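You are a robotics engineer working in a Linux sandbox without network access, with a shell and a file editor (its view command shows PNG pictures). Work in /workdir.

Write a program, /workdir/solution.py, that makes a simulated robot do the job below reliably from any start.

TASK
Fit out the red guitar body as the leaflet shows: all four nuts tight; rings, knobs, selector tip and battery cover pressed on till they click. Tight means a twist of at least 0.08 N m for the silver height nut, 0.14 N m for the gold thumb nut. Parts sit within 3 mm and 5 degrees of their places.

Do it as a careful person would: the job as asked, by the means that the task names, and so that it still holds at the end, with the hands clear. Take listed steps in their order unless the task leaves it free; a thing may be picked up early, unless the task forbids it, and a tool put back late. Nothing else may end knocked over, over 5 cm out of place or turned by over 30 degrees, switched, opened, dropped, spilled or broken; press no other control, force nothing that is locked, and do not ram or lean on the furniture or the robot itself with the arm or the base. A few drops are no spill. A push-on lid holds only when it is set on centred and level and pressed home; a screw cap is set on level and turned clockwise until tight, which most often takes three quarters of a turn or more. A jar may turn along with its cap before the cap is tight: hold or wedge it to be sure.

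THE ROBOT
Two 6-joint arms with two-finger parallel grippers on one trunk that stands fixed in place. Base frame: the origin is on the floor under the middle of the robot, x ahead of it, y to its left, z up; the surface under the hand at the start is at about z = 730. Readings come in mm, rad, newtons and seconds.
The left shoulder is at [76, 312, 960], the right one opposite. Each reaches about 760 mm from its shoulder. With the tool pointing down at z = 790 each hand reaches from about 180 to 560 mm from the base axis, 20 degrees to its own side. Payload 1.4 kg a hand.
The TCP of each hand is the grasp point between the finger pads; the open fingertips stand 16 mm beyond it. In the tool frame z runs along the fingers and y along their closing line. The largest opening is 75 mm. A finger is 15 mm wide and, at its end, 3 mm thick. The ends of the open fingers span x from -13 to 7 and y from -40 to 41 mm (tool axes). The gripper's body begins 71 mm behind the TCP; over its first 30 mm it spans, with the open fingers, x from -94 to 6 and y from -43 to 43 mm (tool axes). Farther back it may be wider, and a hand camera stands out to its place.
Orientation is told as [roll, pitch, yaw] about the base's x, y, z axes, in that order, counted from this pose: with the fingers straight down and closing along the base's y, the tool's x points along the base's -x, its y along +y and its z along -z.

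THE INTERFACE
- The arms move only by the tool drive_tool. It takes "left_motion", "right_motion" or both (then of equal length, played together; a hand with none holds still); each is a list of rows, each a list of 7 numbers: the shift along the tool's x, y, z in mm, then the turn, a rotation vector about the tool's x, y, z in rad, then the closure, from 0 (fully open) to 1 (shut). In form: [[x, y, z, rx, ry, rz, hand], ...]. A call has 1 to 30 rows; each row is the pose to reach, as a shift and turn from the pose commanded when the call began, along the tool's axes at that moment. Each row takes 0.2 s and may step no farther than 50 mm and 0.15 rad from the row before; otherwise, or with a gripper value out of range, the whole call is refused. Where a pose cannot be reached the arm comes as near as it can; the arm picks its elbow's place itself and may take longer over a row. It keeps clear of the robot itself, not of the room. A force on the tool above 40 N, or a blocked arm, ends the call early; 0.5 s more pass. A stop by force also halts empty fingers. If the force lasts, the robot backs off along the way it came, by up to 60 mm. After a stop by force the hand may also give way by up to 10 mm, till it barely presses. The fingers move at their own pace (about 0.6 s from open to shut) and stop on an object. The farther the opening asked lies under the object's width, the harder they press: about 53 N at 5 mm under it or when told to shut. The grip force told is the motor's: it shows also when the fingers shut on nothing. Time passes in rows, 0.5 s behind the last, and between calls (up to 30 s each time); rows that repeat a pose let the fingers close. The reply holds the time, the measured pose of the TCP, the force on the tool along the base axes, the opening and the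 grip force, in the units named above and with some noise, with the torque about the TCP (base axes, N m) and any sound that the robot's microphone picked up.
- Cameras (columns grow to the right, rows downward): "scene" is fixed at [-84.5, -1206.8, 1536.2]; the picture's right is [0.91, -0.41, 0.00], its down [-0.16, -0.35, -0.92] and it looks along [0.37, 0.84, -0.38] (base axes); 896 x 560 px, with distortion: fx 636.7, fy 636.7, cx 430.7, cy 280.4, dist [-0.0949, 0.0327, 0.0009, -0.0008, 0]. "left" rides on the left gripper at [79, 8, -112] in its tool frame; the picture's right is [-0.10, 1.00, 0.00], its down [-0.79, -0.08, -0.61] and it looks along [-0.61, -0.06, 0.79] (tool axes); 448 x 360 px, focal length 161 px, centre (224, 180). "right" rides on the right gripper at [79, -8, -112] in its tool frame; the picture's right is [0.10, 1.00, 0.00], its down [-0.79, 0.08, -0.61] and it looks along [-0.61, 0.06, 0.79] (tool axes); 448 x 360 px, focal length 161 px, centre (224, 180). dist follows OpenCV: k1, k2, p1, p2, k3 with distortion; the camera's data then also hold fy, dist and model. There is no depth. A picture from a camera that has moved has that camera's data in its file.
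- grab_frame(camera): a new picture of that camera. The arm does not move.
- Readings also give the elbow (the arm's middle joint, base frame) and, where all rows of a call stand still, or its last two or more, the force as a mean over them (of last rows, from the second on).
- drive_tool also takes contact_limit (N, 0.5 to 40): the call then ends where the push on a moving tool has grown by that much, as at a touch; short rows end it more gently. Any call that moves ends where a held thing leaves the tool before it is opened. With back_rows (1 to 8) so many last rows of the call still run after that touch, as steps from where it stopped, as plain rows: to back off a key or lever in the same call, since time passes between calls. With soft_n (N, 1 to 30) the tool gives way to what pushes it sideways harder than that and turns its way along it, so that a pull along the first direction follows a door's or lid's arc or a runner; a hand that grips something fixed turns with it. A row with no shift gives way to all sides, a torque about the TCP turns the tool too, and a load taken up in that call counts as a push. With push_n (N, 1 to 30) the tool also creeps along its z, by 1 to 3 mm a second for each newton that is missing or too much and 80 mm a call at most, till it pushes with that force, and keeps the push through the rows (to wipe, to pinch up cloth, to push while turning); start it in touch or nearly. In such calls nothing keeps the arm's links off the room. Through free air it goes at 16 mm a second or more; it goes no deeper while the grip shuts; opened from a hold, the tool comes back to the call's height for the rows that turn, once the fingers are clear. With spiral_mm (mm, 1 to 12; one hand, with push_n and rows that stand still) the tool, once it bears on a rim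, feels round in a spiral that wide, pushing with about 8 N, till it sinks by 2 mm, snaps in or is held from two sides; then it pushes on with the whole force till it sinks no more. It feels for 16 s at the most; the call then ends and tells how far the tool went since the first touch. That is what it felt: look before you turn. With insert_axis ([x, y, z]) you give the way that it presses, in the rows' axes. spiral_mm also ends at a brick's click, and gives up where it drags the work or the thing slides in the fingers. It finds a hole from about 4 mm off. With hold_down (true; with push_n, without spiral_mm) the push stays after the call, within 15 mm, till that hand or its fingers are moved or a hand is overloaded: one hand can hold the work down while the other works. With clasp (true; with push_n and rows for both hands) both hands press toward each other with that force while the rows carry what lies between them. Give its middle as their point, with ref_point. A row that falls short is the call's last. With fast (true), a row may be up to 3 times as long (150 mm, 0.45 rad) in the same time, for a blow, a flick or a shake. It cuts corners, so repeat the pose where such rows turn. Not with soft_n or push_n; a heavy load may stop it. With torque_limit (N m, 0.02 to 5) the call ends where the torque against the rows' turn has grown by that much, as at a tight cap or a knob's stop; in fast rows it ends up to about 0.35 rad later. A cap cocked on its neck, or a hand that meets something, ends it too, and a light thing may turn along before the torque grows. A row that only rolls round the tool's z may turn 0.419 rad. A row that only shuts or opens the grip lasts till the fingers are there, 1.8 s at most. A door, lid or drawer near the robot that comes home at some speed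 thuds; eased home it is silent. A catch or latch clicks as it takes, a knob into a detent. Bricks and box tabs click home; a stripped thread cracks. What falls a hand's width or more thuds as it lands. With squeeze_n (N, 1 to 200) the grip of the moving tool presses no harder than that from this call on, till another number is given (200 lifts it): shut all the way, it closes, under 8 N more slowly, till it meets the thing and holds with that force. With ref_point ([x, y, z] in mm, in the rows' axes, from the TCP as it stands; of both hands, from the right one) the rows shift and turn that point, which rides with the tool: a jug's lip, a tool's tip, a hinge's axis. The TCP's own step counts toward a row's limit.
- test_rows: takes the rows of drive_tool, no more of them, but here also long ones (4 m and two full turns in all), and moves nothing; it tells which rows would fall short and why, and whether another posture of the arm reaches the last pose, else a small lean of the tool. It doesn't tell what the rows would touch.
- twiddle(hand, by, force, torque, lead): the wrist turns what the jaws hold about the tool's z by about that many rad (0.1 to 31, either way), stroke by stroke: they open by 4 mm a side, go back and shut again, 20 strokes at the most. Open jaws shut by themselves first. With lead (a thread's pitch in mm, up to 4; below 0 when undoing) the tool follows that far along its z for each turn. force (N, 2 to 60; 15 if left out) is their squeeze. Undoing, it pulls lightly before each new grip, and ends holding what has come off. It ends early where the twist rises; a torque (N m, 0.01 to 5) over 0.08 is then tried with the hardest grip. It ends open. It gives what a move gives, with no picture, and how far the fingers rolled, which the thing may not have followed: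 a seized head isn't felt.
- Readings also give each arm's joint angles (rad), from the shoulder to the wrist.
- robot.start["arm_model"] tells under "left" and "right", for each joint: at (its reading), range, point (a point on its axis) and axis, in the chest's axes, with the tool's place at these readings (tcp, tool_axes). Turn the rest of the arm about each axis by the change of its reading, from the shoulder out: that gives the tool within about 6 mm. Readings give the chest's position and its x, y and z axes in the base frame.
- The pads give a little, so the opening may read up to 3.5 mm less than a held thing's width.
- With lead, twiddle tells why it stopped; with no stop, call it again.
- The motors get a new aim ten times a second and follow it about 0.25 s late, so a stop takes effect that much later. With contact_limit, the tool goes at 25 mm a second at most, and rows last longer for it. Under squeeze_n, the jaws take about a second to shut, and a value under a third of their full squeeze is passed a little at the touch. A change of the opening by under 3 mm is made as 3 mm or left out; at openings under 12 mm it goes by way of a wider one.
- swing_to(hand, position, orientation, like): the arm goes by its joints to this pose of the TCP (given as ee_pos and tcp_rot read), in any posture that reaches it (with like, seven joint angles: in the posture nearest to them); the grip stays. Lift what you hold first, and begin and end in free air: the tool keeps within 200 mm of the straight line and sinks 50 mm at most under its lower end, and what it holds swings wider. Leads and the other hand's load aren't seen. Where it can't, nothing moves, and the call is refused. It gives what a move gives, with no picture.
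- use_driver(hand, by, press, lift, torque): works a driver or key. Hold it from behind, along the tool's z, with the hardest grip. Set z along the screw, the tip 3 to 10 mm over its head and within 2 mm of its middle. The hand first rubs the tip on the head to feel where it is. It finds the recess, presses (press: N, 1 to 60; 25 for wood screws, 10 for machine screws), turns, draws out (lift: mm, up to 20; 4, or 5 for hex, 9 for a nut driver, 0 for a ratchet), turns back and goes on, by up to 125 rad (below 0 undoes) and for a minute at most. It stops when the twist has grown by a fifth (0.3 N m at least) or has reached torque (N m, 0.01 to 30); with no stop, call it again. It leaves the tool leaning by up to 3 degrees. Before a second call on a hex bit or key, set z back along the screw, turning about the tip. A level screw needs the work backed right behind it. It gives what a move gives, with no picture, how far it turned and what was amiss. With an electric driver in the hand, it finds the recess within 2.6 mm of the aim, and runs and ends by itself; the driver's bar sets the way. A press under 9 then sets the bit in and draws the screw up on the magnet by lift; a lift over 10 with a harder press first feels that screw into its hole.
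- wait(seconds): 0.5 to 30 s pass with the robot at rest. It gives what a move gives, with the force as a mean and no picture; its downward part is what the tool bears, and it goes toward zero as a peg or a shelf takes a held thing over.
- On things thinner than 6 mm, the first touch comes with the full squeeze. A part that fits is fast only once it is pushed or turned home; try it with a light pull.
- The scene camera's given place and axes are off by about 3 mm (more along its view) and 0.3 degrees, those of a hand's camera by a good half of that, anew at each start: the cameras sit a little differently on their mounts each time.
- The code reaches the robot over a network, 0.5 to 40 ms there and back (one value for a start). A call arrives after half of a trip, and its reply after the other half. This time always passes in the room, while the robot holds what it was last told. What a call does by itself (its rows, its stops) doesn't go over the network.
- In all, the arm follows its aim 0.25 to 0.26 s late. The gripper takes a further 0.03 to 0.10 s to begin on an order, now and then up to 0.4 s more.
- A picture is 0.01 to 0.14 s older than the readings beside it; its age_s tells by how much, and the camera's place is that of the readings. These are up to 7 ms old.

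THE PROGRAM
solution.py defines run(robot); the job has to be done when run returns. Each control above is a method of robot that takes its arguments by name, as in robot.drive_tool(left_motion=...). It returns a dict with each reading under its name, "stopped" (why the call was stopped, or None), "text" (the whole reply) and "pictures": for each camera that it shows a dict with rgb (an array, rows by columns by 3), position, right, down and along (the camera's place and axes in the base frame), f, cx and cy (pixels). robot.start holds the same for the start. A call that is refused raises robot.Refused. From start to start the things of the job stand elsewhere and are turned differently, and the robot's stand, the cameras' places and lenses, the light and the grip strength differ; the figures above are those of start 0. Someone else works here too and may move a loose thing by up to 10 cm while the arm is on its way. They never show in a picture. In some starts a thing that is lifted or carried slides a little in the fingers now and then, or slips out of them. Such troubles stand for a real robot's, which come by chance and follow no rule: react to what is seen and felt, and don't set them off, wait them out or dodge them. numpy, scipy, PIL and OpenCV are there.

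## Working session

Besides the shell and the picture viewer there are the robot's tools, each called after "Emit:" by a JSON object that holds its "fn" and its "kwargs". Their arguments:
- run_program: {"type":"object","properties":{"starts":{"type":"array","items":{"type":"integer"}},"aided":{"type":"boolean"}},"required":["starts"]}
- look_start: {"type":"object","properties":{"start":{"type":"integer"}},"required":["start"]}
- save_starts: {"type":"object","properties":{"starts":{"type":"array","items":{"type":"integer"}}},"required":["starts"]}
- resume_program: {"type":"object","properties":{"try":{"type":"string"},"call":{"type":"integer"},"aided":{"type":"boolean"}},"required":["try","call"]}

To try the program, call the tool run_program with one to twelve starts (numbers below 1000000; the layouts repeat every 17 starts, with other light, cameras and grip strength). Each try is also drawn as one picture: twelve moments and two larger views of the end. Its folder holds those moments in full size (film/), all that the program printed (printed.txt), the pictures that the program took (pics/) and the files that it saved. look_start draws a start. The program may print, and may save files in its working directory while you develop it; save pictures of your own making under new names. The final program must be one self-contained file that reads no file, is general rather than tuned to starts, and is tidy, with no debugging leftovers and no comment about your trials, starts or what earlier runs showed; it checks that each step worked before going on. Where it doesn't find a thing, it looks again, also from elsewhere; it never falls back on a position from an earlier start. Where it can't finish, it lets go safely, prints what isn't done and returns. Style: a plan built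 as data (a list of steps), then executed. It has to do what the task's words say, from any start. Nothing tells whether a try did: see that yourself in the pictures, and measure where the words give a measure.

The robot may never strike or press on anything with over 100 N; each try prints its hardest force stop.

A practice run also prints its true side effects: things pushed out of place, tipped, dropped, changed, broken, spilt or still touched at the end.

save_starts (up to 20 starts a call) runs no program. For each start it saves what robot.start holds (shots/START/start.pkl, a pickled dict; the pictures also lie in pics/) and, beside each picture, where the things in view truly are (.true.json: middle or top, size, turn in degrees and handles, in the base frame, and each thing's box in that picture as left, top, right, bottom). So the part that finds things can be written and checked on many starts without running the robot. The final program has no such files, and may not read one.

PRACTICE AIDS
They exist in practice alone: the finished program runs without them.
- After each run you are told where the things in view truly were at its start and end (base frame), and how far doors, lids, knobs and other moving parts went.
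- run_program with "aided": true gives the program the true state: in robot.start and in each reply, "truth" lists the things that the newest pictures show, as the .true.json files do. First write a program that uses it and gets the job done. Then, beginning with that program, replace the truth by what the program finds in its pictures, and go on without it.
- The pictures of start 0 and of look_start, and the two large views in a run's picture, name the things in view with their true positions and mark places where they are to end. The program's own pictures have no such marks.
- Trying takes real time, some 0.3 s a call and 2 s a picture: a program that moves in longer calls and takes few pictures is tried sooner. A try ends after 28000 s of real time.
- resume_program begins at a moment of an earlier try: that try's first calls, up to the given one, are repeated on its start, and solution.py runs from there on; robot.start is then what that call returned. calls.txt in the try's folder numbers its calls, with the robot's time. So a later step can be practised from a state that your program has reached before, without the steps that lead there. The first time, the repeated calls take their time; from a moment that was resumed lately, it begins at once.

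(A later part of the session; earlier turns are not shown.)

```bash
cd /workdir && cat b.sh r.sh build.py && cat dev/10_geom.py dev/20_shapes.py dev/25_kinds.py
```

```text
#!/bin/bash
cd /workdir && python3 build.py exp/rec.py exp/full.py ${1:+exp/$1.py} && python3 -c "exec(open('solution.py').read())"
#!/bin/bash
cd /workdir; export OMP_NUM_THREADS=1 OPENBLAS_NUM_THREADS=1 PYTHONPATH=/workdir:/workdir/tmp:$PYTHONPATH; exec python3 "$@"
import glob,sys
def source(extra=()):
    return ''.join(open(f).read() for f in sorted(glob.glob('/workdir/dev/[0-9][0-9]_*.py'))+list(extra))
if __name__=='__main__':
    open('/workdir/solution.py','w').write(source(sys.argv[1:]))
import base64
import contextlib
import functools
import io
import itertools
import zlib
from dataclasses import dataclass, field, replace
from types import SimpleNamespace

import cv2
import numpy as np
from scipy.spatial import ConvexHull
from scipy.spatial.transform import Rotation

# ---------------------------------------------------------------- geometry

X, Y, Z = np.eye(3)
DOWN = np.diag([-1.0, 1.0, -1.0])  # tool axes with the fingers straight down
RANDOM = np.random.default_rng(0)


def unit(v):
    return v / (np.linalg.norm(v, axis=-1, keepdims=True) + 1e-12)


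def cross(a, b):
    i, j = [1, 2, 0], [2, 0, 1]
    return a[..., i] * b[..., j] - a[..., j] * b[..., i]


def rot(vector):
    return cv2.Rodrigues(np.array(vector, float))[0]


def rotvec(R):
    return cv2.Rodrigues(np.ascontiguousarray(R, float))[0].ravel()


def frame(p=(0, 0, 0), R=np.eye(3)):
    T = np.eye(4)
    T[:3, :3], T[:3, 3] = R, p
    return T


def inv(T):
    return frame(-T[:3, :3].T @ T[:3, 3], T[:3, :3].T)


def apply(T, points):
    return np.asarray(points, float) @ T[:3, :3].T + T[:3, 3]


def nudge(T, twist):
    """T shifted by twist[:3] and turned about its own origin by twist[3:], in world axes."""
    return frame(T[:3, 3] + twist[:3], rot(twist[3:]) @ T[:3, :3])


def twist_to(T, goal):
    return np.r_[goal[:3, 3] - T[:3, 3], rotvec(goal[:3, :3] @ T[:3, :3].T)]


def apart(a, b, lever=50.0):
    """How far two poses differ, with turns counted at this lever."""
    return np.linalg.norm(twist_to(a, b) * np.repeat([1, lever], 3))


def levelled(T, height):
    """T without its tilt, at this height."""
    return frame([*T[:2, 3], height], rot(np.arctan2(T[1, 0], T[0, 0]) * Z))


def carry(origin, other):
    """The matrix that turns a twist about one origin into the same motion about another."""
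    M = np.eye(6)
    M[:3, 3:] = cross(np.eye(3), other - origin).T
    return M


def raised(T, height):
    return frame(T[:3, 3] + height * Z, T[:3, :3])


def about(centre, turn):
    """A turn about the upright line through a point."""
    return frame(centre, rot(turn * Z)) @ frame(-centre)


def angle(a, b):
    return float(np.arccos(np.clip(unit(a) @ unit(b), -1, 1)))


def turn_onto(a, b):
    """The least rotation that takes direction a to direction b."""
    axis = cross(a, b)
    if np.linalg.norm(axis) < 1e-9:
        axis = cross(a, X if abs(a[0]) < 0.9 else Y)
    return rot(unit(axis) * angle(a, b))


def spread(shift, turn):
    """A diagonal pose covariance from standard deviations in mm and rad."""
    return np.diag(np.r_[np.broadcast_to(shift, 3), np.broadcast_to(turn, 3)] ** 2.0)


def in_axes(R, cov):
    """A pose covariance that is given in a frame's own axes, in the world's."""
    M = np.kron(np.eye(2), R)
    return M @ cov @ M.T


def circle(r, x=0.0, y=0.0, n=24):
    t = np.arange(n) * 2 * np.pi / n
    return np.c_[x + r * np.cos(t), y + r * np.sin(t)]


def rectangle(length, width, x=0.0, y=0.0, corner=0.0):
    signs = np.array([[1, 1], [-1, 1], [-1, -1], [1, -1]])
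    centres = signs * [length / 2 - corner, width / 2 - corner] + [x, y]
    if not corner:
        return centres
    t = np.arange(4)[:, None] * np.pi / 2 + np.linspace(0, np.pi / 2, 4)
    return (centres[:, None] + corner * np.stack([np.cos(t), np.sin(t)], -1)).reshape(-1, 2)


def at_height(outline, z):
    return np.c_[outline, np.full(len(outline), float(z))]


class Solid:
    """A convex body: its corners and its bounding planes."""

    def __init__(self, points):
        self.hull = ConvexHull(points)
        self.corners = np.asarray(points, float)[self.hull.vertices]
        self.planes = np.unique(self.hull.equations.round(5), axis=0)
        self.middle = self.corners.mean(0)
        self.radius = np.linalg.norm(self.corners - self.middle, axis=1).max()

    def blocks(self, points, eye):
        """Which lines of sight from the eye to these points pass through the body."""
        a = points @ self.planes[:, :3].T + self.planes[:, 3]
        b = (self.planes[:, :3] @ eye + self.planes[:, 3]) - a
        t = -a / np.where(np.abs(b) < 1e-9, 1e-9, b)
        enter = np.where(b < 0, t, 0).max(1)
        leave = np.where(b >= 0, t, 1).min(1)
        return (leave - enter) * np.linalg.norm(eye - points, axis=1) > 0.5

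    def gap(self, points):
        """A lower bound of each point's distance from the body; negative inside."""
        return (points @ self.planes[:, :3].T + self.planes[:, 3]).max(-1)


class Shape:
    """Convex solids, and samples along the edges that a picture of them may show.

    A sample is a row: point, direction, the normals of the two faces, whether it shows
    only as an outline, weight, and whether it is a pocket's rim (dark inside).
    """

    def __init__(self, step=2.5):
        self.step, self.solids, self.edges = step, [], np.zeros((0, 15))

    def line(self, a, b, n1, n2, smooth=False, weight=1.0, rim=False):
        length = np.linalg.norm(b - a)
        n = max(1, round(length / self.step))
        points = a + (b - a) * ((np.arange(n) + 0.5) / n)[:, None]
        rest = np.r_[unit(b - a), n1, n2, smooth, weight * length / n / self.step, rim]
        self.edges = np.vstack([self.edges, np.c_[points, np.tile(rest, (n, 1))]])
        return self

    def solid(self, *layers, weight=1.0):
        """Add the convex hull of (outline, height) layers."""
        body = Solid(np.vstack([at_height(*layer) for layer in layers]))
        self.solids.append(body)
        hull = body.hull
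        for i, j in np.ndindex(hull.neighbors.shape):
            k = hull.neighbors[i, j]
            n1, n2 = hull.equations[i, :3], hull.equations[k, :3]
            if weight and k > i and n1 @ n2 < 0.9999:
                a, b = hull.points[np.delete(hull.simplices[i], j)]
                self.line(a, b, n1, n2, n1 @ n2 > 0.6, weight)
        return self

    def prism(self, outline, low, high, weight=1.0):
        return self.solid((outline, low), (outline, high), weight=weight)

    def lathe(self, *profile, x=0.0, y=0.0, weight=1.0):
        """Add a turned body from (radius, height) pairs."""
        n = 24 if max(r for r, _ in profile) > 4 else 12
        return self.solid(*[(circle(r, x, y, n), z) for r, z in profile], weight=weight)

    def mark(self, outline, z, side=1, weight=1.0, rim=False):
        """Add a closed line on a face that looks up (side 1) or down (side -1)."""
        points = at_height(outline, z)
        for a, b in zip(points, np.roll(points, -1, 0)):
            self.line(a, b, side * Z, side * Z, False, weight, rim)
        return self

    def rounded(self, inset):
        """Draw the edges in a little, as they show on a body whose edges are rounded."""
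        n1, n2 = self.edges[:, 6:9], self.edges[:, 9:12]
        alike = (n1 * n2).sum(1, keepdims=True)
        self.edges[:, :3] -= inset * (n1 + n2) / (1 + alike) * (alike < 0.9999)
        return self

    def corners(self):
        return np.vstack([body.corners for body in self.solids])

    def skin(self, n):
        """About n even samples of the surface: points, and normals as long as the area that each stands for."""
        faces = np.vstack([body.hull.points[body.hull.simplices] for body in self.solids])
        normals = np.vstack([body.hull.equations[:, :3] for body in self.solids])
        area = np.cumsum(np.linalg.norm(cross(faces[:, 1] - faces[:, 0], faces[:, 2] - faces[:, 0]), axis=1)) / 2
        k = np.arange(n)[:, None] + 0.5
        i = np.searchsorted(area, k[:, 0] / n * area[-1])
        u, v = np.sqrt(k * 0.7549 % 1), k * 0.5698 % 1
        points = (1 - u) * faces[i, 0] + u * (1 - v) * faces[i, 1] + u * v * faces[i, 2]
        outside = self.gap(points + 0.3 * normals[i]) > 0
        return points[outside], normals[i][outside] * area[-1] / n

    def blocks(self, points, eye):
        hidden = np.zeros(len(points), bool)
        for body in self.solids:
            near = np.linalg.norm(cross(unit(points - eye), body.middle - eye), axis=1) < body.radius
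            hidden[near] |= body.blocks(points[near], eye)
        return hidden

    def gap(self, points):
        return np.min([body.gap(points) for body in self.solids], 0)

    def seen_from(self, eye):
        """The edge samples that an eye at this place in the shape's own frame can see."""
        e = self.edges
        sight = unit(eye - e[:, :3])
        f1, f2 = (sight * e[:, 6:9]).sum(1), (sight * e[:, 9:12]).sum(1)
        e = e[np.where(e[:, 12] > 0, f1 * f2 < 0, np.maximum(f1, f2) > 0.12)]
        return e[~self.blocks(e[:, :3] + 0.5 * (e[:, 6:9] + e[:, 9:12]), eye)]

    def outline_only(self):
        shape = Shape()
        shape.edges = self.edges
        return shape


# ---------------------------------------------------------------- the things of the job (mm)

TABLE_Z, BOARD_Z, BODY_Z = 730.0, 742.0, 778.0
SHAFT_X = 27.8


def pickup_shape():
    side = rectangle(37.3, 69.1, corner=2)
    shape = Shape().solid((side, -11), (side, 11.6), (rectangle(35.3, 67.1, corner=1), 12.6))
    shape.prism(rectangle(34, 66), -13, -11, weight=0).mark(rectangle(36.3, 68.1), 12.7, weight=0.5)
    for x in (-9, 9):
        for y in (np.arange(6) - 2.5) * 10.2:
            shape.mark(circle(2.5, x, y, 6), 13.6, weight=0.6)
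    return shape


def bar_shape(width, length, half, y, bore):
    shape = Shape().prism(rectangle(width, length), -half, half)
    return shape.mark(circle(bore, 0, y, 10), half).mark(circle(bore, 0, -y, 10), half).rounded(0.15)


def plate_shape():
    square, arched = rectangle(97.6, 29.9, corner=6.5), rectangle(97.6, 29.9, corner=13)
    shape = Shape().prism(np.vstack([square[square[:, 0] < 0], arched[arched[:, 0] > 0]]), -2, 1.0)
    for x in (-SHAFT_X, SHAFT_X):
        shape.lathe((8.5, -16.5), (10, -15), (10, -2), x=x, weight=0.5).lathe((5.3, 1), (5.3, 3), x=x, weight=0)
        shape.lathe((2.7, 1), (2.7, 13.6), (1, 16.5), x=x, weight=1.5)
    return shape.rounded(-0.1)


def selector_shape():
    shape = Shape(2).lathe((8.6, -21), (8.6, -5), weight=0.6).lathe((16, -5), (16, -3.7))
    return shape.lathe((7.5, -3.7), (7.5, 4.5)).lathe((1.8, 4.5), (1.8, 18.5), (0.7, 20.5), weight=1.5)


def battery_shape():
    shape = Shape().prism(rectangle(44.8, 25.4, -1.5), -8.5, 8.5)
    shape.prism(rectangle(3, 18, 22.4), -3, 3, weight=0).rounded(0.35)
    band = np.c_[np.full(4, 7.5), rectangle(25.4, 17)]  # where the white end begins
    for a, b in zip(band, np.roll(band, -1, 0)):
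        shape.line(a, b, *[unit((a + b) * [0, 1, 1])] * 2, weight=2)
    return shape


def ring_shape():
    outer, inner = rectangle(52, 92), rectangle(39.6, 72.1)
    shape = Shape()
    shape.edges = Shape().prism(outer, -4, 4).mark(inner, 4).mark(inner, -4).rounded(0.25).edges
    for i in range(4):
        shape.prism(np.array([outer[i - 1], outer[i], inner[i], inner[i - 1]]), -4, 4, weight=0)
    return shape


def nut_shape(r, half, bore):
    shape = Shape(2).lathe((r, -half), (r, half))
    return shape.mark(circle(bore, n=10), half).mark(circle(bore, n=10), -half, -1).rounded(0.15)


def knob_shape():
    shape = Shape(2).lathe((10.6, -7.9), (10, 5.3), (8.6, 8.4)).lathe((10, -8.5), (10, -7.9), weight=0)
    return shape.mark(circle(8.5), 8.5, weight=1.5).mark(circle(3.2, n=10), -8.5, -1, weight=0.3)


def tip_shape():
    dome = [(5.9 * np.cos(t), 5 + 4.6 * np.sin(t)) for t in (0, 0.45, 0.9, 1.35)]
    return Shape(1.5).lathe((6, -9.5), *dome).mark(circle(2.1, n=10), -9.5, -1)


def cover_shape():
    shape = Shape().prism(rectangle(66, 58, corner=2.7), -4, -0.9)
    return shape.prism(rectangle(33, 11.2), -0.9, 9, weight=0.4).prism(rectangle(56, 48), -9, -4, weight=0).rounded(0.3)


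def finger_shape(side):
    """One finger about the TCP, with its inner face at y = 0, and the outline that the camera sees."""
    def section(front, back, outer, outer_back):
        return np.array([[front, 0], [front, outer], [back, outer_back], [back, 0]]) * [1, side]
    waist = (section(7, -22, 5.2, 3), -7)
    shape = Shape(2).solid((section(7, -5, 2, 2), 15.5), waist, weight=0)
    shape.solid(waist, (section(8, -80, 26, 12), -64), weight=0)
    facing = unit(np.array([0.6, 0, -0.8]))
    for nodes in ([[8.1, 0.7, 13.7], [6.8, 4.2, 3.5], [6.8, 5.2, -7.5], [7.7, 20.4, -47.5]],
                  [[-3.7, -0.4, 13.7], [-17, -0.4, -1.5], [-49.5, 1.9, -37.5]]):
        nodes = np.array(nodes) * [1, side, 1]
        for a, b in zip(nodes, nodes[1:]):
            shape.line(a, b, facing, facing)
    return shape


FINGERS = {side: finger_shape(side) for side in (-1, 1)}
PALM = Shape().prism(rectangle(104, 96, -42), -101, -60, weight=0).lathe((34, -240), (34, -101), x=-44, weight=0)


def hand_pieces(width):
    return [(FINGERS[side], frame([0, side * width / 2, 0])) for side in (-1, 1)] + [(PALM, np.eye(4))]


# The guitar body's frame lies in its top face, with x toward the neck.
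OUTLINE = np.array([
    (-170, 0), (-167, 35), (-160, 66), (-144, 97), (-119, 118), (-91, 126), (-56, 124), (-35, 114), (-10, 97),
    (10, 90), (30, 88), (50, 93), (81, 104), (116, 108), (147, 102), (167, 90), (172, 77), (162, 60), (131, 50),
    (111, 35), (106, 19), (106, -22), (94, -48), (107, -73), (107, -94), (93, -106), (71, -109), (40, -100),
    (15, -90), (-5, -87), (-30, -92), (-56, -106), (-81, -123), (-111, -126), (-137, -117), (-154, -97),
    (-165, -63), (-169, -30)], float)
BOARD, TABLE = rectangle(850, 330, 3.2, -20.1), rectangle(1400, 470, 0, 15)
LEAFLET_X, LEAFLET_Y, LEAFLET_SLOPE = 240, 198, 3.0  # the room that the leaflet takes as it leans behind the board
TAIL_X, TAIL_Y, TAIL_TOP = -126.5, 41.0, 25.0
BRIDGE_X, BRIDGE_Y, BRIDGE_TOP = -79.3, 37.0, 21.0
PICKUP_X = (-28.5, 47.6)
PLATE_AT, BATTERY_AT, SELECTOR_AT = (-94.0, -83.1), (-88.5, 88.0), (65.7, -78.2)


def pocket_shapes():
    """Each pocket's rim, and the hollow under it."""
    def pocket(rim, depth, *hollows):
        hollow = Shape()
        for outline in hollows or [rim]:
            hollow.prism(outline, -depth, 1, weight=0)
        return Shape(3).mark(rim, 0, rim=True), hollow
    corner = np.array([[49.5, 27.4], [21.2, 27.4], [21.2, 48]]) / 2
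    half = np.vstack([corner, corner[::-1] * [-1, 1]])
    return {"silver pickup": pocket(rectangle(38.9, 70.9, PICKUP_X[0]), 14),
            "black pickup": pocket(rectangle(38.9, 70.9, PICKUP_X[1]), 14),
            "plate": pocket(rectangle(79.2, 21.7, *PLATE_AT), 17),
            "battery": pocket(np.vstack([half, -half]) + BATTERY_AT, 22.5,
                              rectangle(49.5, 27.4, *BATTERY_AT), rectangle(21.2, 48, *BATTERY_AT)),
            "selector": pocket(circle(9.5, *SELECTOR_AT, 16), 18)}


class Body(Shape):
    """The guitar body, which hides what lies behind it or in it, except through its pockets."""

    def __init__(self):
        super().__init__()
        x, y = OUTLINE.T
        for part in (x <= -30, (x >= -35) & (x <= 50), (x >= 30) & (y > 0), (x >= 40) & (x <= 107) & (y < 95)):
            self.prism(OUTLINE[part], BOARD_Z - BODY_Z, -0.5, weight=0)

    def blocks(self, points, eye):
        hidden = super().blocks(points, eye)
        under = points[hidden]
        crossing = under + (eye - under) * (-under[:, 2:] / (eye[2] - under[:, 2:]))
        hidden[hidden] = np.min([np.maximum(hollow.gap(crossing), hollow.gap(under) - 4) for hollow in HOLLOWS], 0) > 0
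        return hidden


def posts_shape():
    shape = Shape(2)
    for x, y, top in ((TAIL_X, TAIL_Y, TAIL_TOP), (BRIDGE_X, BRIDGE_Y, BRIDGE_TOP)):
        for side in (-1, 1):
            shape.lathe((2.2, 0), (2.2, top - 1.5), (1, top), x=x, y=side * y)
    return shape


POCKETS = {name: rim for name, (rim, _) in pocket_shapes().items()}
HOLLOWS = [hollow for _, hollow in pocket_shapes().values()]
BODY, POSTS = Body(), posts_shape()
BODY_PLAY = spread([1.5, 1.5, 0.05], [1e-4, 1e-4, 0.008])  # how far the body shifts between its pegs
BOARD_MARKS = [(Shape(10).mark(BOARD, BOARD_Z - BODY_Z, weight=0.7), np.eye(4))]
LEAFLET = Shape().solid((rectangle(2 * LEAFLET_X, 100, 0, LEAFLET_Y + 50), TABLE_Z - BODY_Z),
                        (rectangle(2 * LEAFLET_X, 10, 0, LEAFLET_Y + 95), 280), weight=0)
FIXTURES = [(BODY, np.eye(4)), (LEAFLET, np.eye(4))]


# ---------------------------------------------------------------- the parts and the ways to hold them

FULL_OPENING = 75.0
ROUND = 24  # so many turns about its axis stand for all those of a round part
PAD = np.array([[7, 16], [-7, 16], [-22, -10], [7, -10]], float)  # a finger's inner face (x, z)
OVER = frame(R=rot(np.pi * Y))  # turns a part upside down
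LEANS = 48  # steps of the fingers' direction about the closing line
SIGHTS = unit(np.array([rot(2.4 * i * Z) @ [np.sqrt(1 - z * z), 0, z] for i, z in enumerate(np.linspace(-1, 1, 200))]))


def hand_points():
    """Points on the hand, how each moves with the opening and with the camera's side, and which are the fingertips'."""
    finger = [(x, y, 16, 1) for x in (-7.5, -2.5, 2.5, 7) for y in (0, 2.5)]
    finger += [(x, y, z, 1) for back, outer, z in ((-10.5, 3.4, 11), (-13.5, 4, 6), (-17, 4.6, 0), (-22, 5.2, -7))
               for x in (back, 7) for y in (0, outer)]
    finger += [(x, y, z, 0) for back, outer, z in ((-36, 10, -21), (-50, 15, -35), (-92, 20, -50), (-92, 25, -64))
               for x, y in ((back, 0), (back, outer / 2), (back / 2, outer * 0.7), (8, 0), (8, outer))]
    finger += [(8, y, z, 0) for outer, z in ((7.5, -14), (12.5, -28), (17.5, -42)) for y in (0, outer)]
    points = [(x, side * y, z, side / 2, 0, tip) for x, y, z, tip in finger for side in (-1, 1)]
    body = [(x, -66) for x in (-94, -70, -45, -20, 8)] + [(-94, -101), (8, -101)]
    points += [(x, y, z, 0, 0, 0) for x, z in body for y in np.linspace(-44, 44, 6)]
    rim = [(x, -66) for x in (-82, -57, -32, -11, -2)] + [(8, -78), (8, -90)]
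    points += [(x, y, z, 0, 0, 0) for x, z in rim for y in (-44, 44)]
    points += [(8, y, -66, 0, 0, 0) for y in (-35, -18, 18, 35)]
    camera = ((58, -108), (72, -98), (88, -104), (100, -120))
    points += [(x, y, z, 0, 1, 0) for x, z in camera for y in (-15, 0, 15)]
    points += [(-44 + x, y, z, 0, 0, 0) for z in (-150, -230) for x, y in circle(36, n=6)]
    points = np.array(points, float)
    return points[:, :3], points[:, 3:4] * Y, points[:, 4:5] * Y, points[:, 5].astype(int)


HAND, HAND_OPENS, HAND_CAMERA, HAND_TIP = hand_points()


def hand_at(width, camera_y=0.0):
    return HAND + HAND_CAMERA * camera_y + HAND_OPENS * np.asarray(width, float)[..., None, None]


@dataclass(eq=False)
class Pinch:
    """Two opposite sides of a part: the middle between them, the closing line, the width,
    and half of the line along which the pads should touch."""
    centre: tuple
    axis: np.ndarray
    width: float
    line: np.ndarray
    cost: float = 0.0
    final: bool = True  # whether the part can be fitted in this hold


@dataclass(eq=False)
class Kind:
    name: str
    shape: Shape
    pinches: list
    turns: int = 2  # how many turns about its z leave it the same
    two_sided: bool = False  # the same upside down
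    topple: float = 0.0  # the slant (rad) from which it is sure to fall upright
    lies: tuple = (Z,)  # which of its axes may point up where it is found
    rests: tuple = (Z,)  # and which when it is set down
    count: int = 1
    gold: float = None  # the height over which it is gold, if its colour tells how it lies
    gilt: tuple = (0, 1)  # the least and the most of its surface that may look golden
    plain: bool = False  # it has a top that no picture shows

    def __post_init__(self):
        self.corners = self.shape.corners()
        self.skin, self.facing = self.shape.skin(300)
        self.area = np.maximum(self.facing @ unit(np.ones(3)), 0).sum()
        self.round = self.turns == ROUND
        self.radius = np.linalg.norm(self.corners[:, :2], axis=1).max()
        self.girth = self.corners[:, :2].max(0).min()
        self.bottom, self.top = self.corners[:, 2].min(), self.corners[:, 2].max()
        alike = [rot(2 * np.pi * i / self.turns * Z) for i in range(self.turns)]
        self.alike = np.array([frame(R=R) for R in alike + [R @ OVER[:3, :3] for R in alike if self.two_sided]])
        spins = np.linspace(0, 2 * np.pi / ROUND, 4, endpoint=False) if self.round else [0]
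        self.placings = np.vstack([frame(R=rot(spin * Z)) @ self.alike for spin in spins])

    def edge_sights(self):
        """For each way to look at the part, which of its edge samples it does not hide itself."""
        e = self.shape.edges
        return np.array([~self.shape.blocks(e[:, :3] + 0.7 * (e[:, 6:9] + e[:, 9:12]), 170 * way) for way in SIGHTS])

    def edge_length(self):
        return np.mean([self.shape.seen_from(170 * way)[:, 13].sum() for way in SIGHTS[::10]])

    def nearest(self, pose, other):
        """Of the poses that leave the part lying as it does, the one nearest to the other."""
        best = min(pose @ self.alike, key=lambda T: apart(T, other))
        return frame(pose[:3, 3], turn_onto(other[:3, 2], best[:3, 2]) @ other[:3, :3]) if self.round else best

    def pad_spots(self, pinch, R):
        """Where on the pads a pinch may lie, the best place for each height, with the length that they touch."""
        spots = np.array([[x, 0, z] for x in np.arange(-8, 14.0) for z in np.arange(0, 25.0)])
        across = cross(pinch.axis, unit(pinch.line))
        touch = np.linspace(-1, 1, 15)[:, None] * pinch.line + np.array([-2, 0, 2])[:, None, None] * across
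        edges = np.roll(PAD, -1, 0) - PAD
        inward = unit(np.c_[-edges[:, 1], edges[:, 0]])
        on_pad = (touch @ R + spots[:, None, None])[..., ::2] @ inward.T - (PAD * inward).sum(1)
        lengths = np.clip(on_pad.min(-1) + 0.5, 0, 1).mean(-1) * 2 * np.linalg.norm(pinch.line)
        held = np.minimum(0.7 * lengths.min(1) + 0.3 * lengths.mean(1), 12) - 0.03 * np.abs(spots[:, 0] - 1)
        best = set()
        for up in self.lies:
            reversible = self.two_sided or self.round and not up[2]
            if abs(up @ pinch.axis) < 0.5 and abs(up @ R[:, 2]) > 0.3 and (reversible or up @ R[:, 2] < 0):
                levels = (spots @ (up @ R) / max(1, self.top / 5)).round()
                best |= {np.where(levels == level, held, 0).argmax() for level in np.unique(levels[held > 2.5])}
        return [(spots[i], held[i]) for i in sorted(best)]

    def grasps(self):
        """The tool's poses in the part's frame, and for each its pinch, its lean and its cost."""
        poses, rows = [], []
        for (i, pinch), lean in itertools.product(enumerate(self.pinches), range(LEANS)):
            along = rot(2 * np.pi * lean / LEANS * pinch.axis) @ (-Z if abs(pinch.axis[2]) < 0.5 else X)
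            R = np.c_[cross(pinch.axis, along), pinch.axis, along]
            for spot, held in self.pad_spots(pinch, R):
                T = frame(pinch.centre - R @ spot, R)
                if self.shape.gap(apply(T, hand_at(pinch.width + 2) + np.arange(-3, 3)[:, None, None] * Z)).min() > 0:
                    poses.append(T)
                    rows.append((i, lean, pinch.cost + 8 / held, pinch.width, pinch.final))
        pinch, lean, cost, width, final = np.array(rows).T
        return SimpleNamespace(poses=np.array(poses), pinch=pinch.astype(int), lean=lean.astype(int),
                               cost=cost, width=width, final=final > 0)

    def toppled(self):
        """For each slant, and each grasp of the part held so aslant, the like grasp of the upright part."""
        g, steps, found = self.grasps, round(self.topple * LEANS / (2 * np.pi)), {}
        for step, j in itertools.product(range(-steps, steps + 1), range(len(g.cost))):
            R = rot(2 * np.pi * step / LEANS * g.poses[j, :3, 1])
            place = resting(self, R, self.bottom * Z) @ g.poses[j, :, 3]
            like = (g.pinch == g.pinch[j]) & (g.lean == (g.lean[j] + step) % LEANS)
            far = np.where(like, np.abs(g.poses[:, 2, 3] - place[2]), np.inf)
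            found.setdefault(step, []).append(far.argmin() if like.any() else j)
        return found


def resting(kind, R, spot):
    """The pose in which a part that is turned so stands on a spot."""
    return frame(spot - (kind.corners @ R.T)[:, 2].min() * Z, R)


def either_way(*pinches):
    """These pinches, with the hand one way round and the other."""
    return [replace(pinch, axis=side * pinch.axis) for pinch in pinches for side in (-1, 1)]


def wall_pinches(centre, axis, width, reach):
    return either_way(*[Pinch(centre * axis + s * cross(Z, axis), axis, width, 4 * Z, 1, final=False) for s in (-reach, 0, reach)])


SIDES = (Z, X, -X)
PICKUP_PINCHES = [Pinch((0, 0, 3), X, 38, 10 * Z), Pinch((0, 0, 0), Y, 70, 12 * Z, 3),
                  Pinch((0, 0, 0), Z, 26, 12 * X, 1, final=False)]
TAILPIECE = Kind("tailpiece", bar_shape(18, 102, 6.5, 41, 3.8),
                 [Pinch((0, y, 0), X, 18, 6.5 * Z, abs(y) / 15, final=abs(y) < 30) for y in (0, -22, 22, -44, 44)]
                 + [Pinch((0, 0, 0), Z, 13, 9 * X, 1, final=False)], lies=SIDES + (-Z,), rests=SIDES)
HEIGHT_NUT = Kind("height nut", nut_shape(9.9, 4, 2.7),
                  [Pinch((0, 0, 0), Y, 20, 4 * Z), Pinch((0, 0, 0), Z, 8, 8 * X, 1, final=False)],
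                  ROUND, True, 0.55, lies=(Z, X), rests=(Z, X), count=2, gilt=(0, 0.35))
BRIDGE = Kind("bridge", bar_shape(14, 92, 5, 37, 3.3),
              [Pinch((0, y, 0), X, 14, 5 * Z, abs(y) / 15, final=abs(y) < 30) for y in (0, -20, 20, -40, 40)]
              + [Pinch((0, 0, 0), Z, 10, 7 * X, 1, final=False)], lies=SIDES + (-Z,), rests=SIDES)
THUMB_NUT = Kind("thumb nut", nut_shape(10.4, 6, 3.3),
                 [Pinch((0, 0, 0), Y, 21, 6 * Z), Pinch((0, 0, 0), Z, 12, 8 * X, 1, final=False)],
                 ROUND, topple=0.55, lies=(Z, X, -Z), rests=(Z, X), count=2, gold=-np.inf, gilt=(0.2, 1), plain=True)
SILVER_PICKUP, BLACK_PICKUP = (Kind(colour + " pickup", pickup_shape(), PICKUP_PINCHES, topple=0.4,
                                    lies=SIDES + (-Z,), rests=SIDES) for colour in ("silver", "black"))
RING = Kind("ring", ring_shape(),
            [Pinch((0, 0, 0), X, 52, 4 * Z), *wall_pinches(41, Y, 10, 9), *wall_pinches(22.9, X, 6.2, 24)], count=2)
BATTERY = Kind("battery", battery_shape(),
               either_way(Pinch((0, 0, 0), Y, 26, 8.5 * Z), Pinch((0, 0, 0), X, 48, 8.5 * Z, 1),
                          Pinch((0, 0, 0), Z, 17, 12 * Y, 1, final=False)),
               1, topple=0.4, lies=(Z, Y, -Y, -Z), rests=(Z, Y, -Y))
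SELECTOR = Kind("selector", selector_shape(),
                [Pinch((0, 0, 0.4), Y, 15, 4.1 * Z), Pinch((0, 0, 12), Y, 3.6, 7 * Z, 2.5),
                 Pinch((0, 0, -4.4), Y, 32, 4 * Z, 3, final=False)], ROUND, lies=(Z, np.array([0.897, 0, 0.442])))
PLATE = Kind("control plate", plate_shape(),
             either_way(*[Pinch((x, 0, -0.3), Y, 30, 8 * X, abs(x) / 15, final=not x) for x in (0, -SHAFT_X, SHAFT_X)],
                        *[Pinch((x, 0, 9), rot(turn * Z) @ X, 5.4, 5 * Z, 2, final=False)
                          for x in (-SHAFT_X, SHAFT_X) for turn in np.arange(4) * np.pi / 4]),
             1, lies=(Z, Y, -Y), topple=0.3)
COVER = Kind("battery cover", cover_shape(),
             [Pinch((0, 0, 4), Y, 11.2, 5 * Z), Pinch((0, 0, 4), X, 33, 5 * Z, 0.5)], topple=0.4)
TIP = Kind("selector tip", tip_shape(), [Pinch((0, 0, -1.5), Y, 12, 7.5 * Z)], ROUND, topple=0.27,
           lies=(Z, X), rests=(Z, X))
KNOB = Kind("knob", knob_shape(), [Pinch((0, 0, -1), Y, 21, 7 * Z), Pinch((0, 0, 0), Z, 17, 8 * X, 1, final=False)],
            ROUND, topple=0.4, lies=(Z, X, -Z), rests=(Z, X), count=2, gold=8.3)
KINDS = [TAILPIECE, HEIGHT_NUT, BRIDGE, THUMB_NUT, SILVER_PICKUP, BLACK_PICKUP, RING, BATTERY, SELECTOR, PLATE,
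         COVER, TIP, KNOB]


@dataclass(eq=False)
class Part:
    kind: Kind
    pose: np.ndarray
    seen_at: float = np.inf  # from how far its pose was found
    fitted: bool = False
    seat: np.ndarray = None  # where a fitted part would be without any play
    turned: float = 0.0  # how far a nut has been turned on its post
    twists: list = field(default_factory=list)  # what was read while it turned freely

    @property
    def place(self):
        return self.pose[:3, 3]

    @property
    def upright(self):
        return (abs(self.pose[2, 2]) if self.kind.two_sided else self.pose[2, 2]) > 0.9995
```

```bash
cd /workdir && cat dev/30_fit.py dev/40_arm.py
```

```text
# ---------------------------------------------------------------- fitting shapes to pictures


class View:
    """A hand camera's picture, the camera's pose, and the things that hide parts of it."""

    def __init__(self, picture, pose, screens=()):
        self.rgb = np.ascontiguousarray(picture["rgb"])
        self.pixels = self.rgb.astype(np.float32)
        self.f = picture["f"]
        self.centre = np.array([picture["cx"], picture["cy"]]) - 0.5
        self.size = np.array(self.rgb.shape[1::-1])
        self.pose, self.screens, self.tensors = pose, list(screens), {}

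    @property
    def eye(self):
        return self.pose[:3, 3]

    def labels(self):
        return recognise(self.rgb)

    def gold(self):
        """How much each spot of the labels has the colour of gold."""
        r, g, b = cv2.resize(self.pixels, None, fx=0.5, fy=0.5, interpolation=cv2.INTER_AREA).transpose(2, 0, 1)
        return np.clip((0.62 - (b + 8) / (g + 1)) / 0.2, 0, 1)

    def slopes(self, blur):
        """The structure tensor of the colours (xx, xy, yy), smoothed over so many pixels."""
        if blur not in self.tensors:
            dx, dy = (cv2.Sobel(self.pixels, -1, i, 1 - i, scale=0.125) for i in (1, 0))
            tensor = np.dstack([(dx * dx).sum(2), (dx * dy).sum(2), (dy * dy).sum(2)])
            size = np.sqrt(tensor[..., :1] + tensor[..., 2:])
            ridge = (size / (cv2.dilate(size, np.ones((3, 3), np.uint8))[..., None] + 1e-3)) ** 2
            self.tensors[blur] = cv2.GaussianBlur(tensor * (ridge / (size + 12)) ** 2, (0, 0), blur)
        return self.tensors[blur]

    def move(self, change):
        """Correct the camera's pose, and with it that of the hand."""
        self.pose, self.tool = change @ self.pose, change @ self.tool
        self.screens = [(shape, change @ T) for shape, T in self.screens]

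    def project(self, points):
        local = (points - self.eye) @ self.pose[:3, :3]
        depth = np.maximum(local[..., 2], 1.0)
        return local[..., :2] / depth[..., None] * self.f + self.centre, depth

    def rays(self, uv):
        xy = (np.asarray(uv, float) - self.centre) / self.f
        return unit(np.concatenate([xy, np.ones_like(xy[..., :1])], -1) @ self.pose[:3, :3].T)

    def shows(self, points, margin=2, screens=(), owners=None):
        """Which points are in the picture and not behind a screen, other than the shape that they belong to."""
        uv, depth = self.project(points)
        ok = (depth > 20) & (uv > margin).all(1) & (uv < self.size - 1 - margin).all(1)
        for shape, T in [*self.screens, *screens]:
            ask, back = ok & np.not_equal(owners, shape), inv(T)
            if ask.any():
                ok[ask] = ~shape.blocks(apply(back, points[ask]), apply(back, self.eye))
        return ok


def sample(image, uv, how=cv2.INTER_LINEAR):
    uv = uv.astype(np.float32)
    return cv2.remap(image, uv[..., 0], uv[..., 1], how, borderMode=cv2.BORDER_REPLICATE)


def edge_evidence(view, pieces, T, reach, screens=()):
    """Look across each visible model edge for colour steps.

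    pieces are (shape, pose in the model's frame). Gives the edge points, the derivative of
    their offset (px) by the model's twist, their weights, and the offsets and strengths
    of the three best steps at each.
    """
    rows, owners = [], []
    for shape, local in pieces:
        pose = T @ local
        e = shape.seen_from(apply(inv(pose), view.eye))
        rows.append(np.c_[apply(pose, e[:, :3]), e[:, 3:6] @ pose[:3, :3].T, e[:, 13:]])
        owners += [shape] * len(e)
    e = np.vstack(rows)
    e = e[view.shows(e[:, :3], 2, screens, np.array(owners, object))]
    if len(e) < 3:
        return None
    points = e[:, :3]
    uv, depth = view.project(points)
    along = view.project(points + 0.1 * e[:, 3:6])[0] - uv
    weight = e[:, 6] * np.minimum(np.linalg.norm(along, axis=1) * 10, 1.5)
    along = unit(along)
    normal = np.c_[-along[:, 1], along[:, 0]]
    steps = np.arange(-reach - 1.5, reach + 1.6, 0.5)
    line = uv[:, None] + steps[:, None] * normal[:, None]
    profile = sum(sample(view.pixels, line + s * along[:, None], cv2.INTER_CUBIC)
                  for s in (-0.8, 0, 0.8)) / 3
    change = profile[:, 3:] - profile[:, :-3]
    steps = (steps[3:] + steps[:-3]) / 2
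    size = np.where(e[:, 7:] > 0, np.maximum(change[..., 0], 0) * 1.5, np.linalg.norm(change, axis=2))
    before, middle, after = size[:, :-2], size[:, 1:-1], size[:, 2:]
    peak = np.where((middle > before) & (middle >= after), middle, 0)
    offset = steps[1:-1] + 0.25 * np.clip((after - before) / (2 * middle - before - after + 1e-3), -1, 1)
    near_best = cv2.dilate(size, np.ones((1, 11), np.uint8))[:, 1:-1]
    strength = peak ** 2 / (peak ** 2 + 18 ** 2) * np.minimum(1.6 * peak / (near_best + 1e-3), 1) ** 2
    best = np.argsort(-strength * np.exp(-0.5 * (offset / reach) ** 2), 1)[:, :3]
    pull = np.c_[normal * view.f, -((uv - view.centre) * normal).sum(1)] / depth[:, None]
    pull = pull @ view.pose[:3, :3].T
    slope = np.c_[pull, cross(points - T[:3, 3], pull)]
    return points, slope, weight, np.take_along_axis(offset, best, 1), np.take_along_axis(strength, best, 1)


@dataclass
class Fit:
    pose: np.ndarray
    information: np.ndarray  # what the pictures alone tell of the pose
    score: float = 0.0  # the share of the visible edges that were found
    amount: float = 0.0  # how much edge was visible

    @property
    def found(self):
        return self.score * self.amount


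def fit(views, pieces, start, cov, reaches=(5, 3, 2), prior=None, screens=()):
    """Move a model from its start pose until its edges lie on those of the pictures."""
    if isinstance(pieces, Shape):
        pieces = [(pieces, np.eye(4))]
    prior = start if prior is None else prior
    stiffness = np.linalg.inv(cov)
    result = Fit(start, np.zeros((6, 6)))
    for reach in reaches:
        found = [edge_evidence(view, pieces, result.pose, reach, screens) for view in views]
        found = [f for f in found if f is not None]
        if not found:
            break
        _, slope, weight, offset, strength = (np.concatenate(part) for part in zip(*found))
        home, step = twist_to(result.pose, prior), np.zeros(6)
        for sigma in np.geomspace(0.55 * reach, max(0.2 * reach, 0.6), 6):
            match = strength * np.exp(-0.5 * ((offset - (slope @ step)[:, None]) / sigma) ** 2)
            share = match / (match.sum(1, keepdims=True) + 0.1)
            trust = weight / max(sigma, 0.8) ** 2
            information = slope.T @ (slope * (trust * share.sum(1))[:, None])
            wish = slope.T @ (trust * (share * offset).sum(1))
            step = np.linalg.solve(information + stiffness, wish + stiffness @ home)
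        match = strength * np.exp(-0.5 * ((offset - (slope @ step)[:, None]) / 0.7) ** 2)
        result = Fit(nudge(result.pose, step), information, weight @ match.max(1) / weight.sum(), weight.sum())
    return result


# ---------------------------------------------------------------- the arms

JOINTS = [0, 1, 3, 4, 5, 6]  # the readings of the six real joints
STIFFNESS = np.array([80, 80, 80, 10, 10, 10.0])  # N m per rad
FRICTION = np.array([0.51, 0.97, 0.23, 0.12, 0.13, 0.13])  # N m in each joint without a load
LOAD_FRICTION = np.array([0, 0.133, 0.197, 0.06, 0.21, 0])  # and the share of its load that adds to it
DROOP = np.array([0, 0.028, 0.07, 0, 0, 0])  # the share of its load that a motor does not make up for
FLEX = np.array([0, 0.06, 0.043, 0.083, 0.083, 0])  # how far a link bends for each rad that its joint trails
HAND_BALLS = np.array([[87, 0, -116, 34], [-40, 0, -62, 86], [-15, 0, -7, 52], [-53, 0, -163, 44.0]])  # middle, radius
TRUNK_CORNER = (154.0, 846.0)  # x and z of the edge of the block that the arms stand on


def read_pose(reply, side):
    roll, pitch, yaw = reply[side + "_tcp_rot"]
    return frame(reply[side + "_ee_pos"], rot(yaw * Z) @ rot(pitch * Y) @ rot(roll * X) @ DOWN)


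class Chain:
    """The kinematics of one arm: a turning shoulder, three joints in one plane, and a wrist."""

    def __init__(self, start, side):
        model = start["arm_model"][side]
        self.low, self.high = np.array(model["range"])[JOINTS].T
        self.points = np.array(model["point"])[JOINTS] + start["chest position"]
        self.axes = unit(np.array(model["axis"])[JOINTS])
        self.tool = frame(np.add(model["tcp"], start["chest position"]), np.array(model["tool_axes"]).T)
        self.tool, axes, self.points = self.links(-np.array(model["at"])[JOINTS])
        self.axes, self.tool[:3, :3] = axes.round(), self.tool[:3, :3].round()
        self.mirror, self.shoulder = -self.axes[0, 2], self.points[0]
        self.points[:, 1] = self.shoulder[1]
        self.points[4] = self.points[5] = self.points[3] + Z * (self.points[4, 2] - self.points[3, 2])
        self.wrist = apply(inv(self.tool), self.points[4]) * [1, 0, 1]
        self.tool[:3, 3] = self.points[4] - self.tool[:3, :3] @ self.wrist

    def links(self, q):
        """The tool's pose, and each joint's axis and place."""
        R, t, axes, points = np.eye(3), np.zeros(3), [], []
        for axis, point, turn in zip(self.axes, self.points, q):
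            axes.append(R @ axis)
            points.append(R @ point + t)
            R = R @ rot(axis * turn)
            t = points[-1] - R @ point
        return frame(t, R) @ self.tool, np.array(axes), np.array(points)

    def forward(self, q):
        return self.links(q)[0]

    def jacobian(self, q, origin=None):
        T, axes, points = self.links(q)
        return np.vstack([cross(axes, (T[:3, 3] if origin is None else origin) - points).T, axes.T])

    def inverse(self, T):
        """The joint angles for one pose or many; NaN where it is too far or too near."""
        offset, upper, fore, hand = np.diff(self.points[:5], axis=0)
        wrist = T[..., :3, :3] @ self.wrist + T[..., :3, 3] - self.shoulder
        azimuth = np.arctan2(wrist[..., 1], wrist[..., 0])
        c, s = np.cos(azimuth)[..., None], np.sin(azimuth)[..., None]
        out, side, up = c * T[..., 0, :3] + s * T[..., 1, :3], c * T[..., 1, :3] - s * T[..., 0, :3], T[..., 2, :3]
        pitch = np.arctan2(out[..., 2], up[..., 2]) % (2 * np.pi)
        swing = np.arccos(np.clip(-self.mirror * side[..., 2], -1, 1))
        u = np.cos(pitch)[..., None] * out - np.sin(pitch)[..., None] * up
        roll = self.mirror * np.arctan2(u[..., 1], u[..., 0])
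        r = np.hypot(wrist[..., 0], wrist[..., 1]) - offset[0] - hand[2] * np.sin(pitch)
        z = wrist[..., 2] - offset[2] - hand[2] * np.cos(pitch)
        a, b = np.linalg.norm(upper), np.linalg.norm(fore)
        cosine = (r * r + z * z - a * a - b * b) / (2 * a * b)
        bend = np.arccos(np.where(np.abs(cosine) <= 1, cosine, np.nan))
        lift = np.arctan2(r, z) - np.arctan2(b * np.sin(bend), a + b * np.cos(bend))
        elbow = bend - np.arctan2(fore[0], fore[2])
        return np.stack([-self.mirror * azimuth, lift, elbow, pitch - lift - elbow, swing, roll], -1)

    def room(self, q):
        """How far (rad) these angles stay from the joints' limits and from a straight elbow."""
        low = np.maximum(self.low, [-1.3, -9, 0.55, -9, 0.5, -9])
        high = np.minimum(self.high, [1.3, 9, 9, 9, 2.6, 9])
        return np.nan_to_num(np.minimum(q - low, high - q), nan=-1).min(-1)

    def clear(self, T):
        """How far the hand at each pose stays from the trunk, and its camera from the shoulder."""
        balls = HAND_BALLS[:, :3] @ np.swapaxes(T[..., :3, :3], -1, -2) + T[..., None, :3, 3]
        trunk = np.linalg.norm(np.maximum(balls[..., ::2] - TRUNK_CORNER, 0), axis=-1) - HAND_BALLS[:, 3]
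        return np.minimum(trunk.min(-1), np.linalg.norm(balls[..., 0, :2] - self.shoulder[:2], axis=-1) - 95)

    def friction(self, q):
        """How far each joint trails its command while it moves."""
        return (FRICTION + LOAD_FRICTION * np.abs(self.gravity(q))) / STIFFNESS

    def gravity(self, q):
        """Roughly the weight's torque (N m) about each joint."""
        T, axes, points = self.links(q)
        masses = [(1.3, points[2], 2), (1.0, points[3], 3), (0.9, apply(T, [-44, 0, -125]), 6)]
        return sum(-0.00981 * m * cross(axes, p - points)[:, 2] * (np.arange(6) < n) for m, p, n in masses)


def camera_pose(picture):
    axes = np.c_[picture["right"], picture["down"], picture["along"]]
    return frame(picture["position"], rot(rotvec(axes)))


class Geometry:
    """Where a hand and its camera truly are over the board, given what the motors read.

    The unknowns are the pose of the robot's base, each joint's offset and sag, the first joint's play, the tool's
    seat and the body's shift between its pegs. They are learnt from sightings of the body and the board.
    """

    SPREAD = np.r_[0.01, [0.03] * 2, [0.05] * 3, 0.002, 0.002, 0.008, 0.01, 0.1, [0.3] * 3, [0.002] * 3, 0.3, 0.3, 0.001]
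    USUAL = np.r_[np.zeros(6), 0.001, 0, 0.01, 0.02, -0.5, np.zeros(9)]
    BASE_SPREAD = np.array([30, 30, 3, 0.01, 0.01, 0.1])

    def __init__(self, start, side):
        self.chain = Chain(start, side)
        self.mount = inv(read_pose(start, side)) @ camera_pose(start["pictures"][side])
        self.mount[:3, 3] = 79, 7.7 * self.chain.mirror, -112.4
        self.reset(frame([0, 0, BODY_Z]))

    def reset(self, body):
        """Start anew from a rough pose of the body in the base frame."""
        self.body, self.errors, self.lessons = body, self.USUAL, 0
        self.cov = np.diag(np.r_[self.BASE_SPREAD, self.SPREAD] ** 2)
        self.loosen(0, 0)

    def loosen(self, board, body):
        """Sum up the sightings so far, and allow that the board, and the body on it, have since moved about so far."""
        self.cov[:6, :6] += spread([board, board, 0], [0, 0, board / 400])
        self.cov[-3:, -3:] += np.diag([body, body, body / 170]) ** 2
        self.prior, self.sightings = (self.body, self.errors, np.linalg.inv(self.cov)), []

    def basis(self, q, lag):
        return np.c_[np.eye(6), np.diag(self.chain.gravity(q))[:, 1:5], np.eye(6)[:, 0] * lag]

    def true_joints(self, q, lag):
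        return q - FLEX * lag + self.basis(q, lag) @ self.errors[:11]

    def seat(self):
        return frame(self.errors[11:14], rot(self.errors[14:17]))

    def marks(self, on_body):
        """The pose of the body's marks, or of the board's."""
        return frame([*self.errors[17:19], 0], rot(self.errors[19] * Z)) if on_body else np.eye(4)

    def tool(self, q, lag=0.0):
        return inv(self.body) @ self.chain.forward(self.true_joints(q, lag)) @ self.seat()

    def rough_joints(self, goals):
        """About the readings for each of these tool poses; NaN where the arm can't take it."""
        T = self.body @ goals
        return np.where(self.chain.clear(T)[..., None] > 8, self.chain.inverse(T) - self.errors[:6], np.nan)

    def joints(self, goal):
        """The readings at which the tool is truly at the goal."""
        q = self.chain.inverse(self.body @ goal @ inv(self.seat()))
        return q - self.basis(q - self.errors[:6], 0.0) @ self.errors[:11] if np.isfinite(q).all() else q

    def slope(self, q, lag, origin=np.zeros(3), on_body=False):
        """How the unknowns move a frame at this origin that rides with the hand, over the board or over the body."""
        basis, T = self.basis(q, lag), self.tool(q, lag)
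        back = np.kron(np.eye(2), self.body[:3, :3].T)
        joints = back @ self.chain.jacobian(self.true_joints(q, lag), apply(self.body, origin))
        seat = carry(T[:3, 3], origin) @ np.kron(np.eye(2), T[:3, :3])
        wobble = joints * [8e-4, 8e-4, 8e-4, 2e-3, 2e-3, 2e-3]
        away = -carry(np.zeros(3), origin)
        return np.c_[away @ back, joints @ basis, seat, away[:, [0, 1, 5]] * on_body], wobble @ wobble.T + spread(0.2, 5e-4)

    def doubt(self, q, lag, origin=np.zeros(3), on_body=False):
        """The covariance of where the hand's camera sees a frame at the origin."""
        J, noise = self.slope(q, lag, origin, on_body)
        return J @ self.cov @ J.T + noise

    def learn(self, q, lag, camera, result, on_body):
        """Take in a fit of marks to a picture that was taken to be from this camera pose."""
        weight = result.information @ np.linalg.inv(np.eye(6) + self.slope(q, lag)[1] @ result.information)
        self.sightings.append((q, lag, inv(camera) @ result.pose, weight, on_body))
        self.lessons += 1
        for _ in range(2):
            body, errors, A = self.prior
            b = A @ np.r_[twist_to(self.body, body), errors - self.errors]
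            for q, lag, seen, weight, on_body in self.sightings:
                miss = twist_to(self.marks(on_body), self.tool(q, lag) @ self.mount @ seen)
                J = self.slope(q, lag, on_body=on_body)[0]
                weight = weight / max(1, miss @ weight @ miss / 12) ** 0.5
                A, b = A + J.T @ weight @ J, b - J.T @ weight @ miss
            self.cov = np.linalg.inv(A)
            step = self.cov @ b
            self.body, self.errors = nudge(self.body, step[:6]), self.errors + step[6:]

    def fit_mount(self, pictures, width):
        """Find the camera's place on the hand from the outline of the open fingers."""
        pieces = [(shape.outline_only(), T) for shape, T in hand_pieces(width)[:2]]
        views = [View(picture, self.mount) for picture in pictures]
        result = fit(views, pieces, np.eye(4), spread(1.7, 0.002), (7, 5, 3, 2))
        if result.score > 0.5:
            self.mount = inv(result.pose) @ self.mount
```

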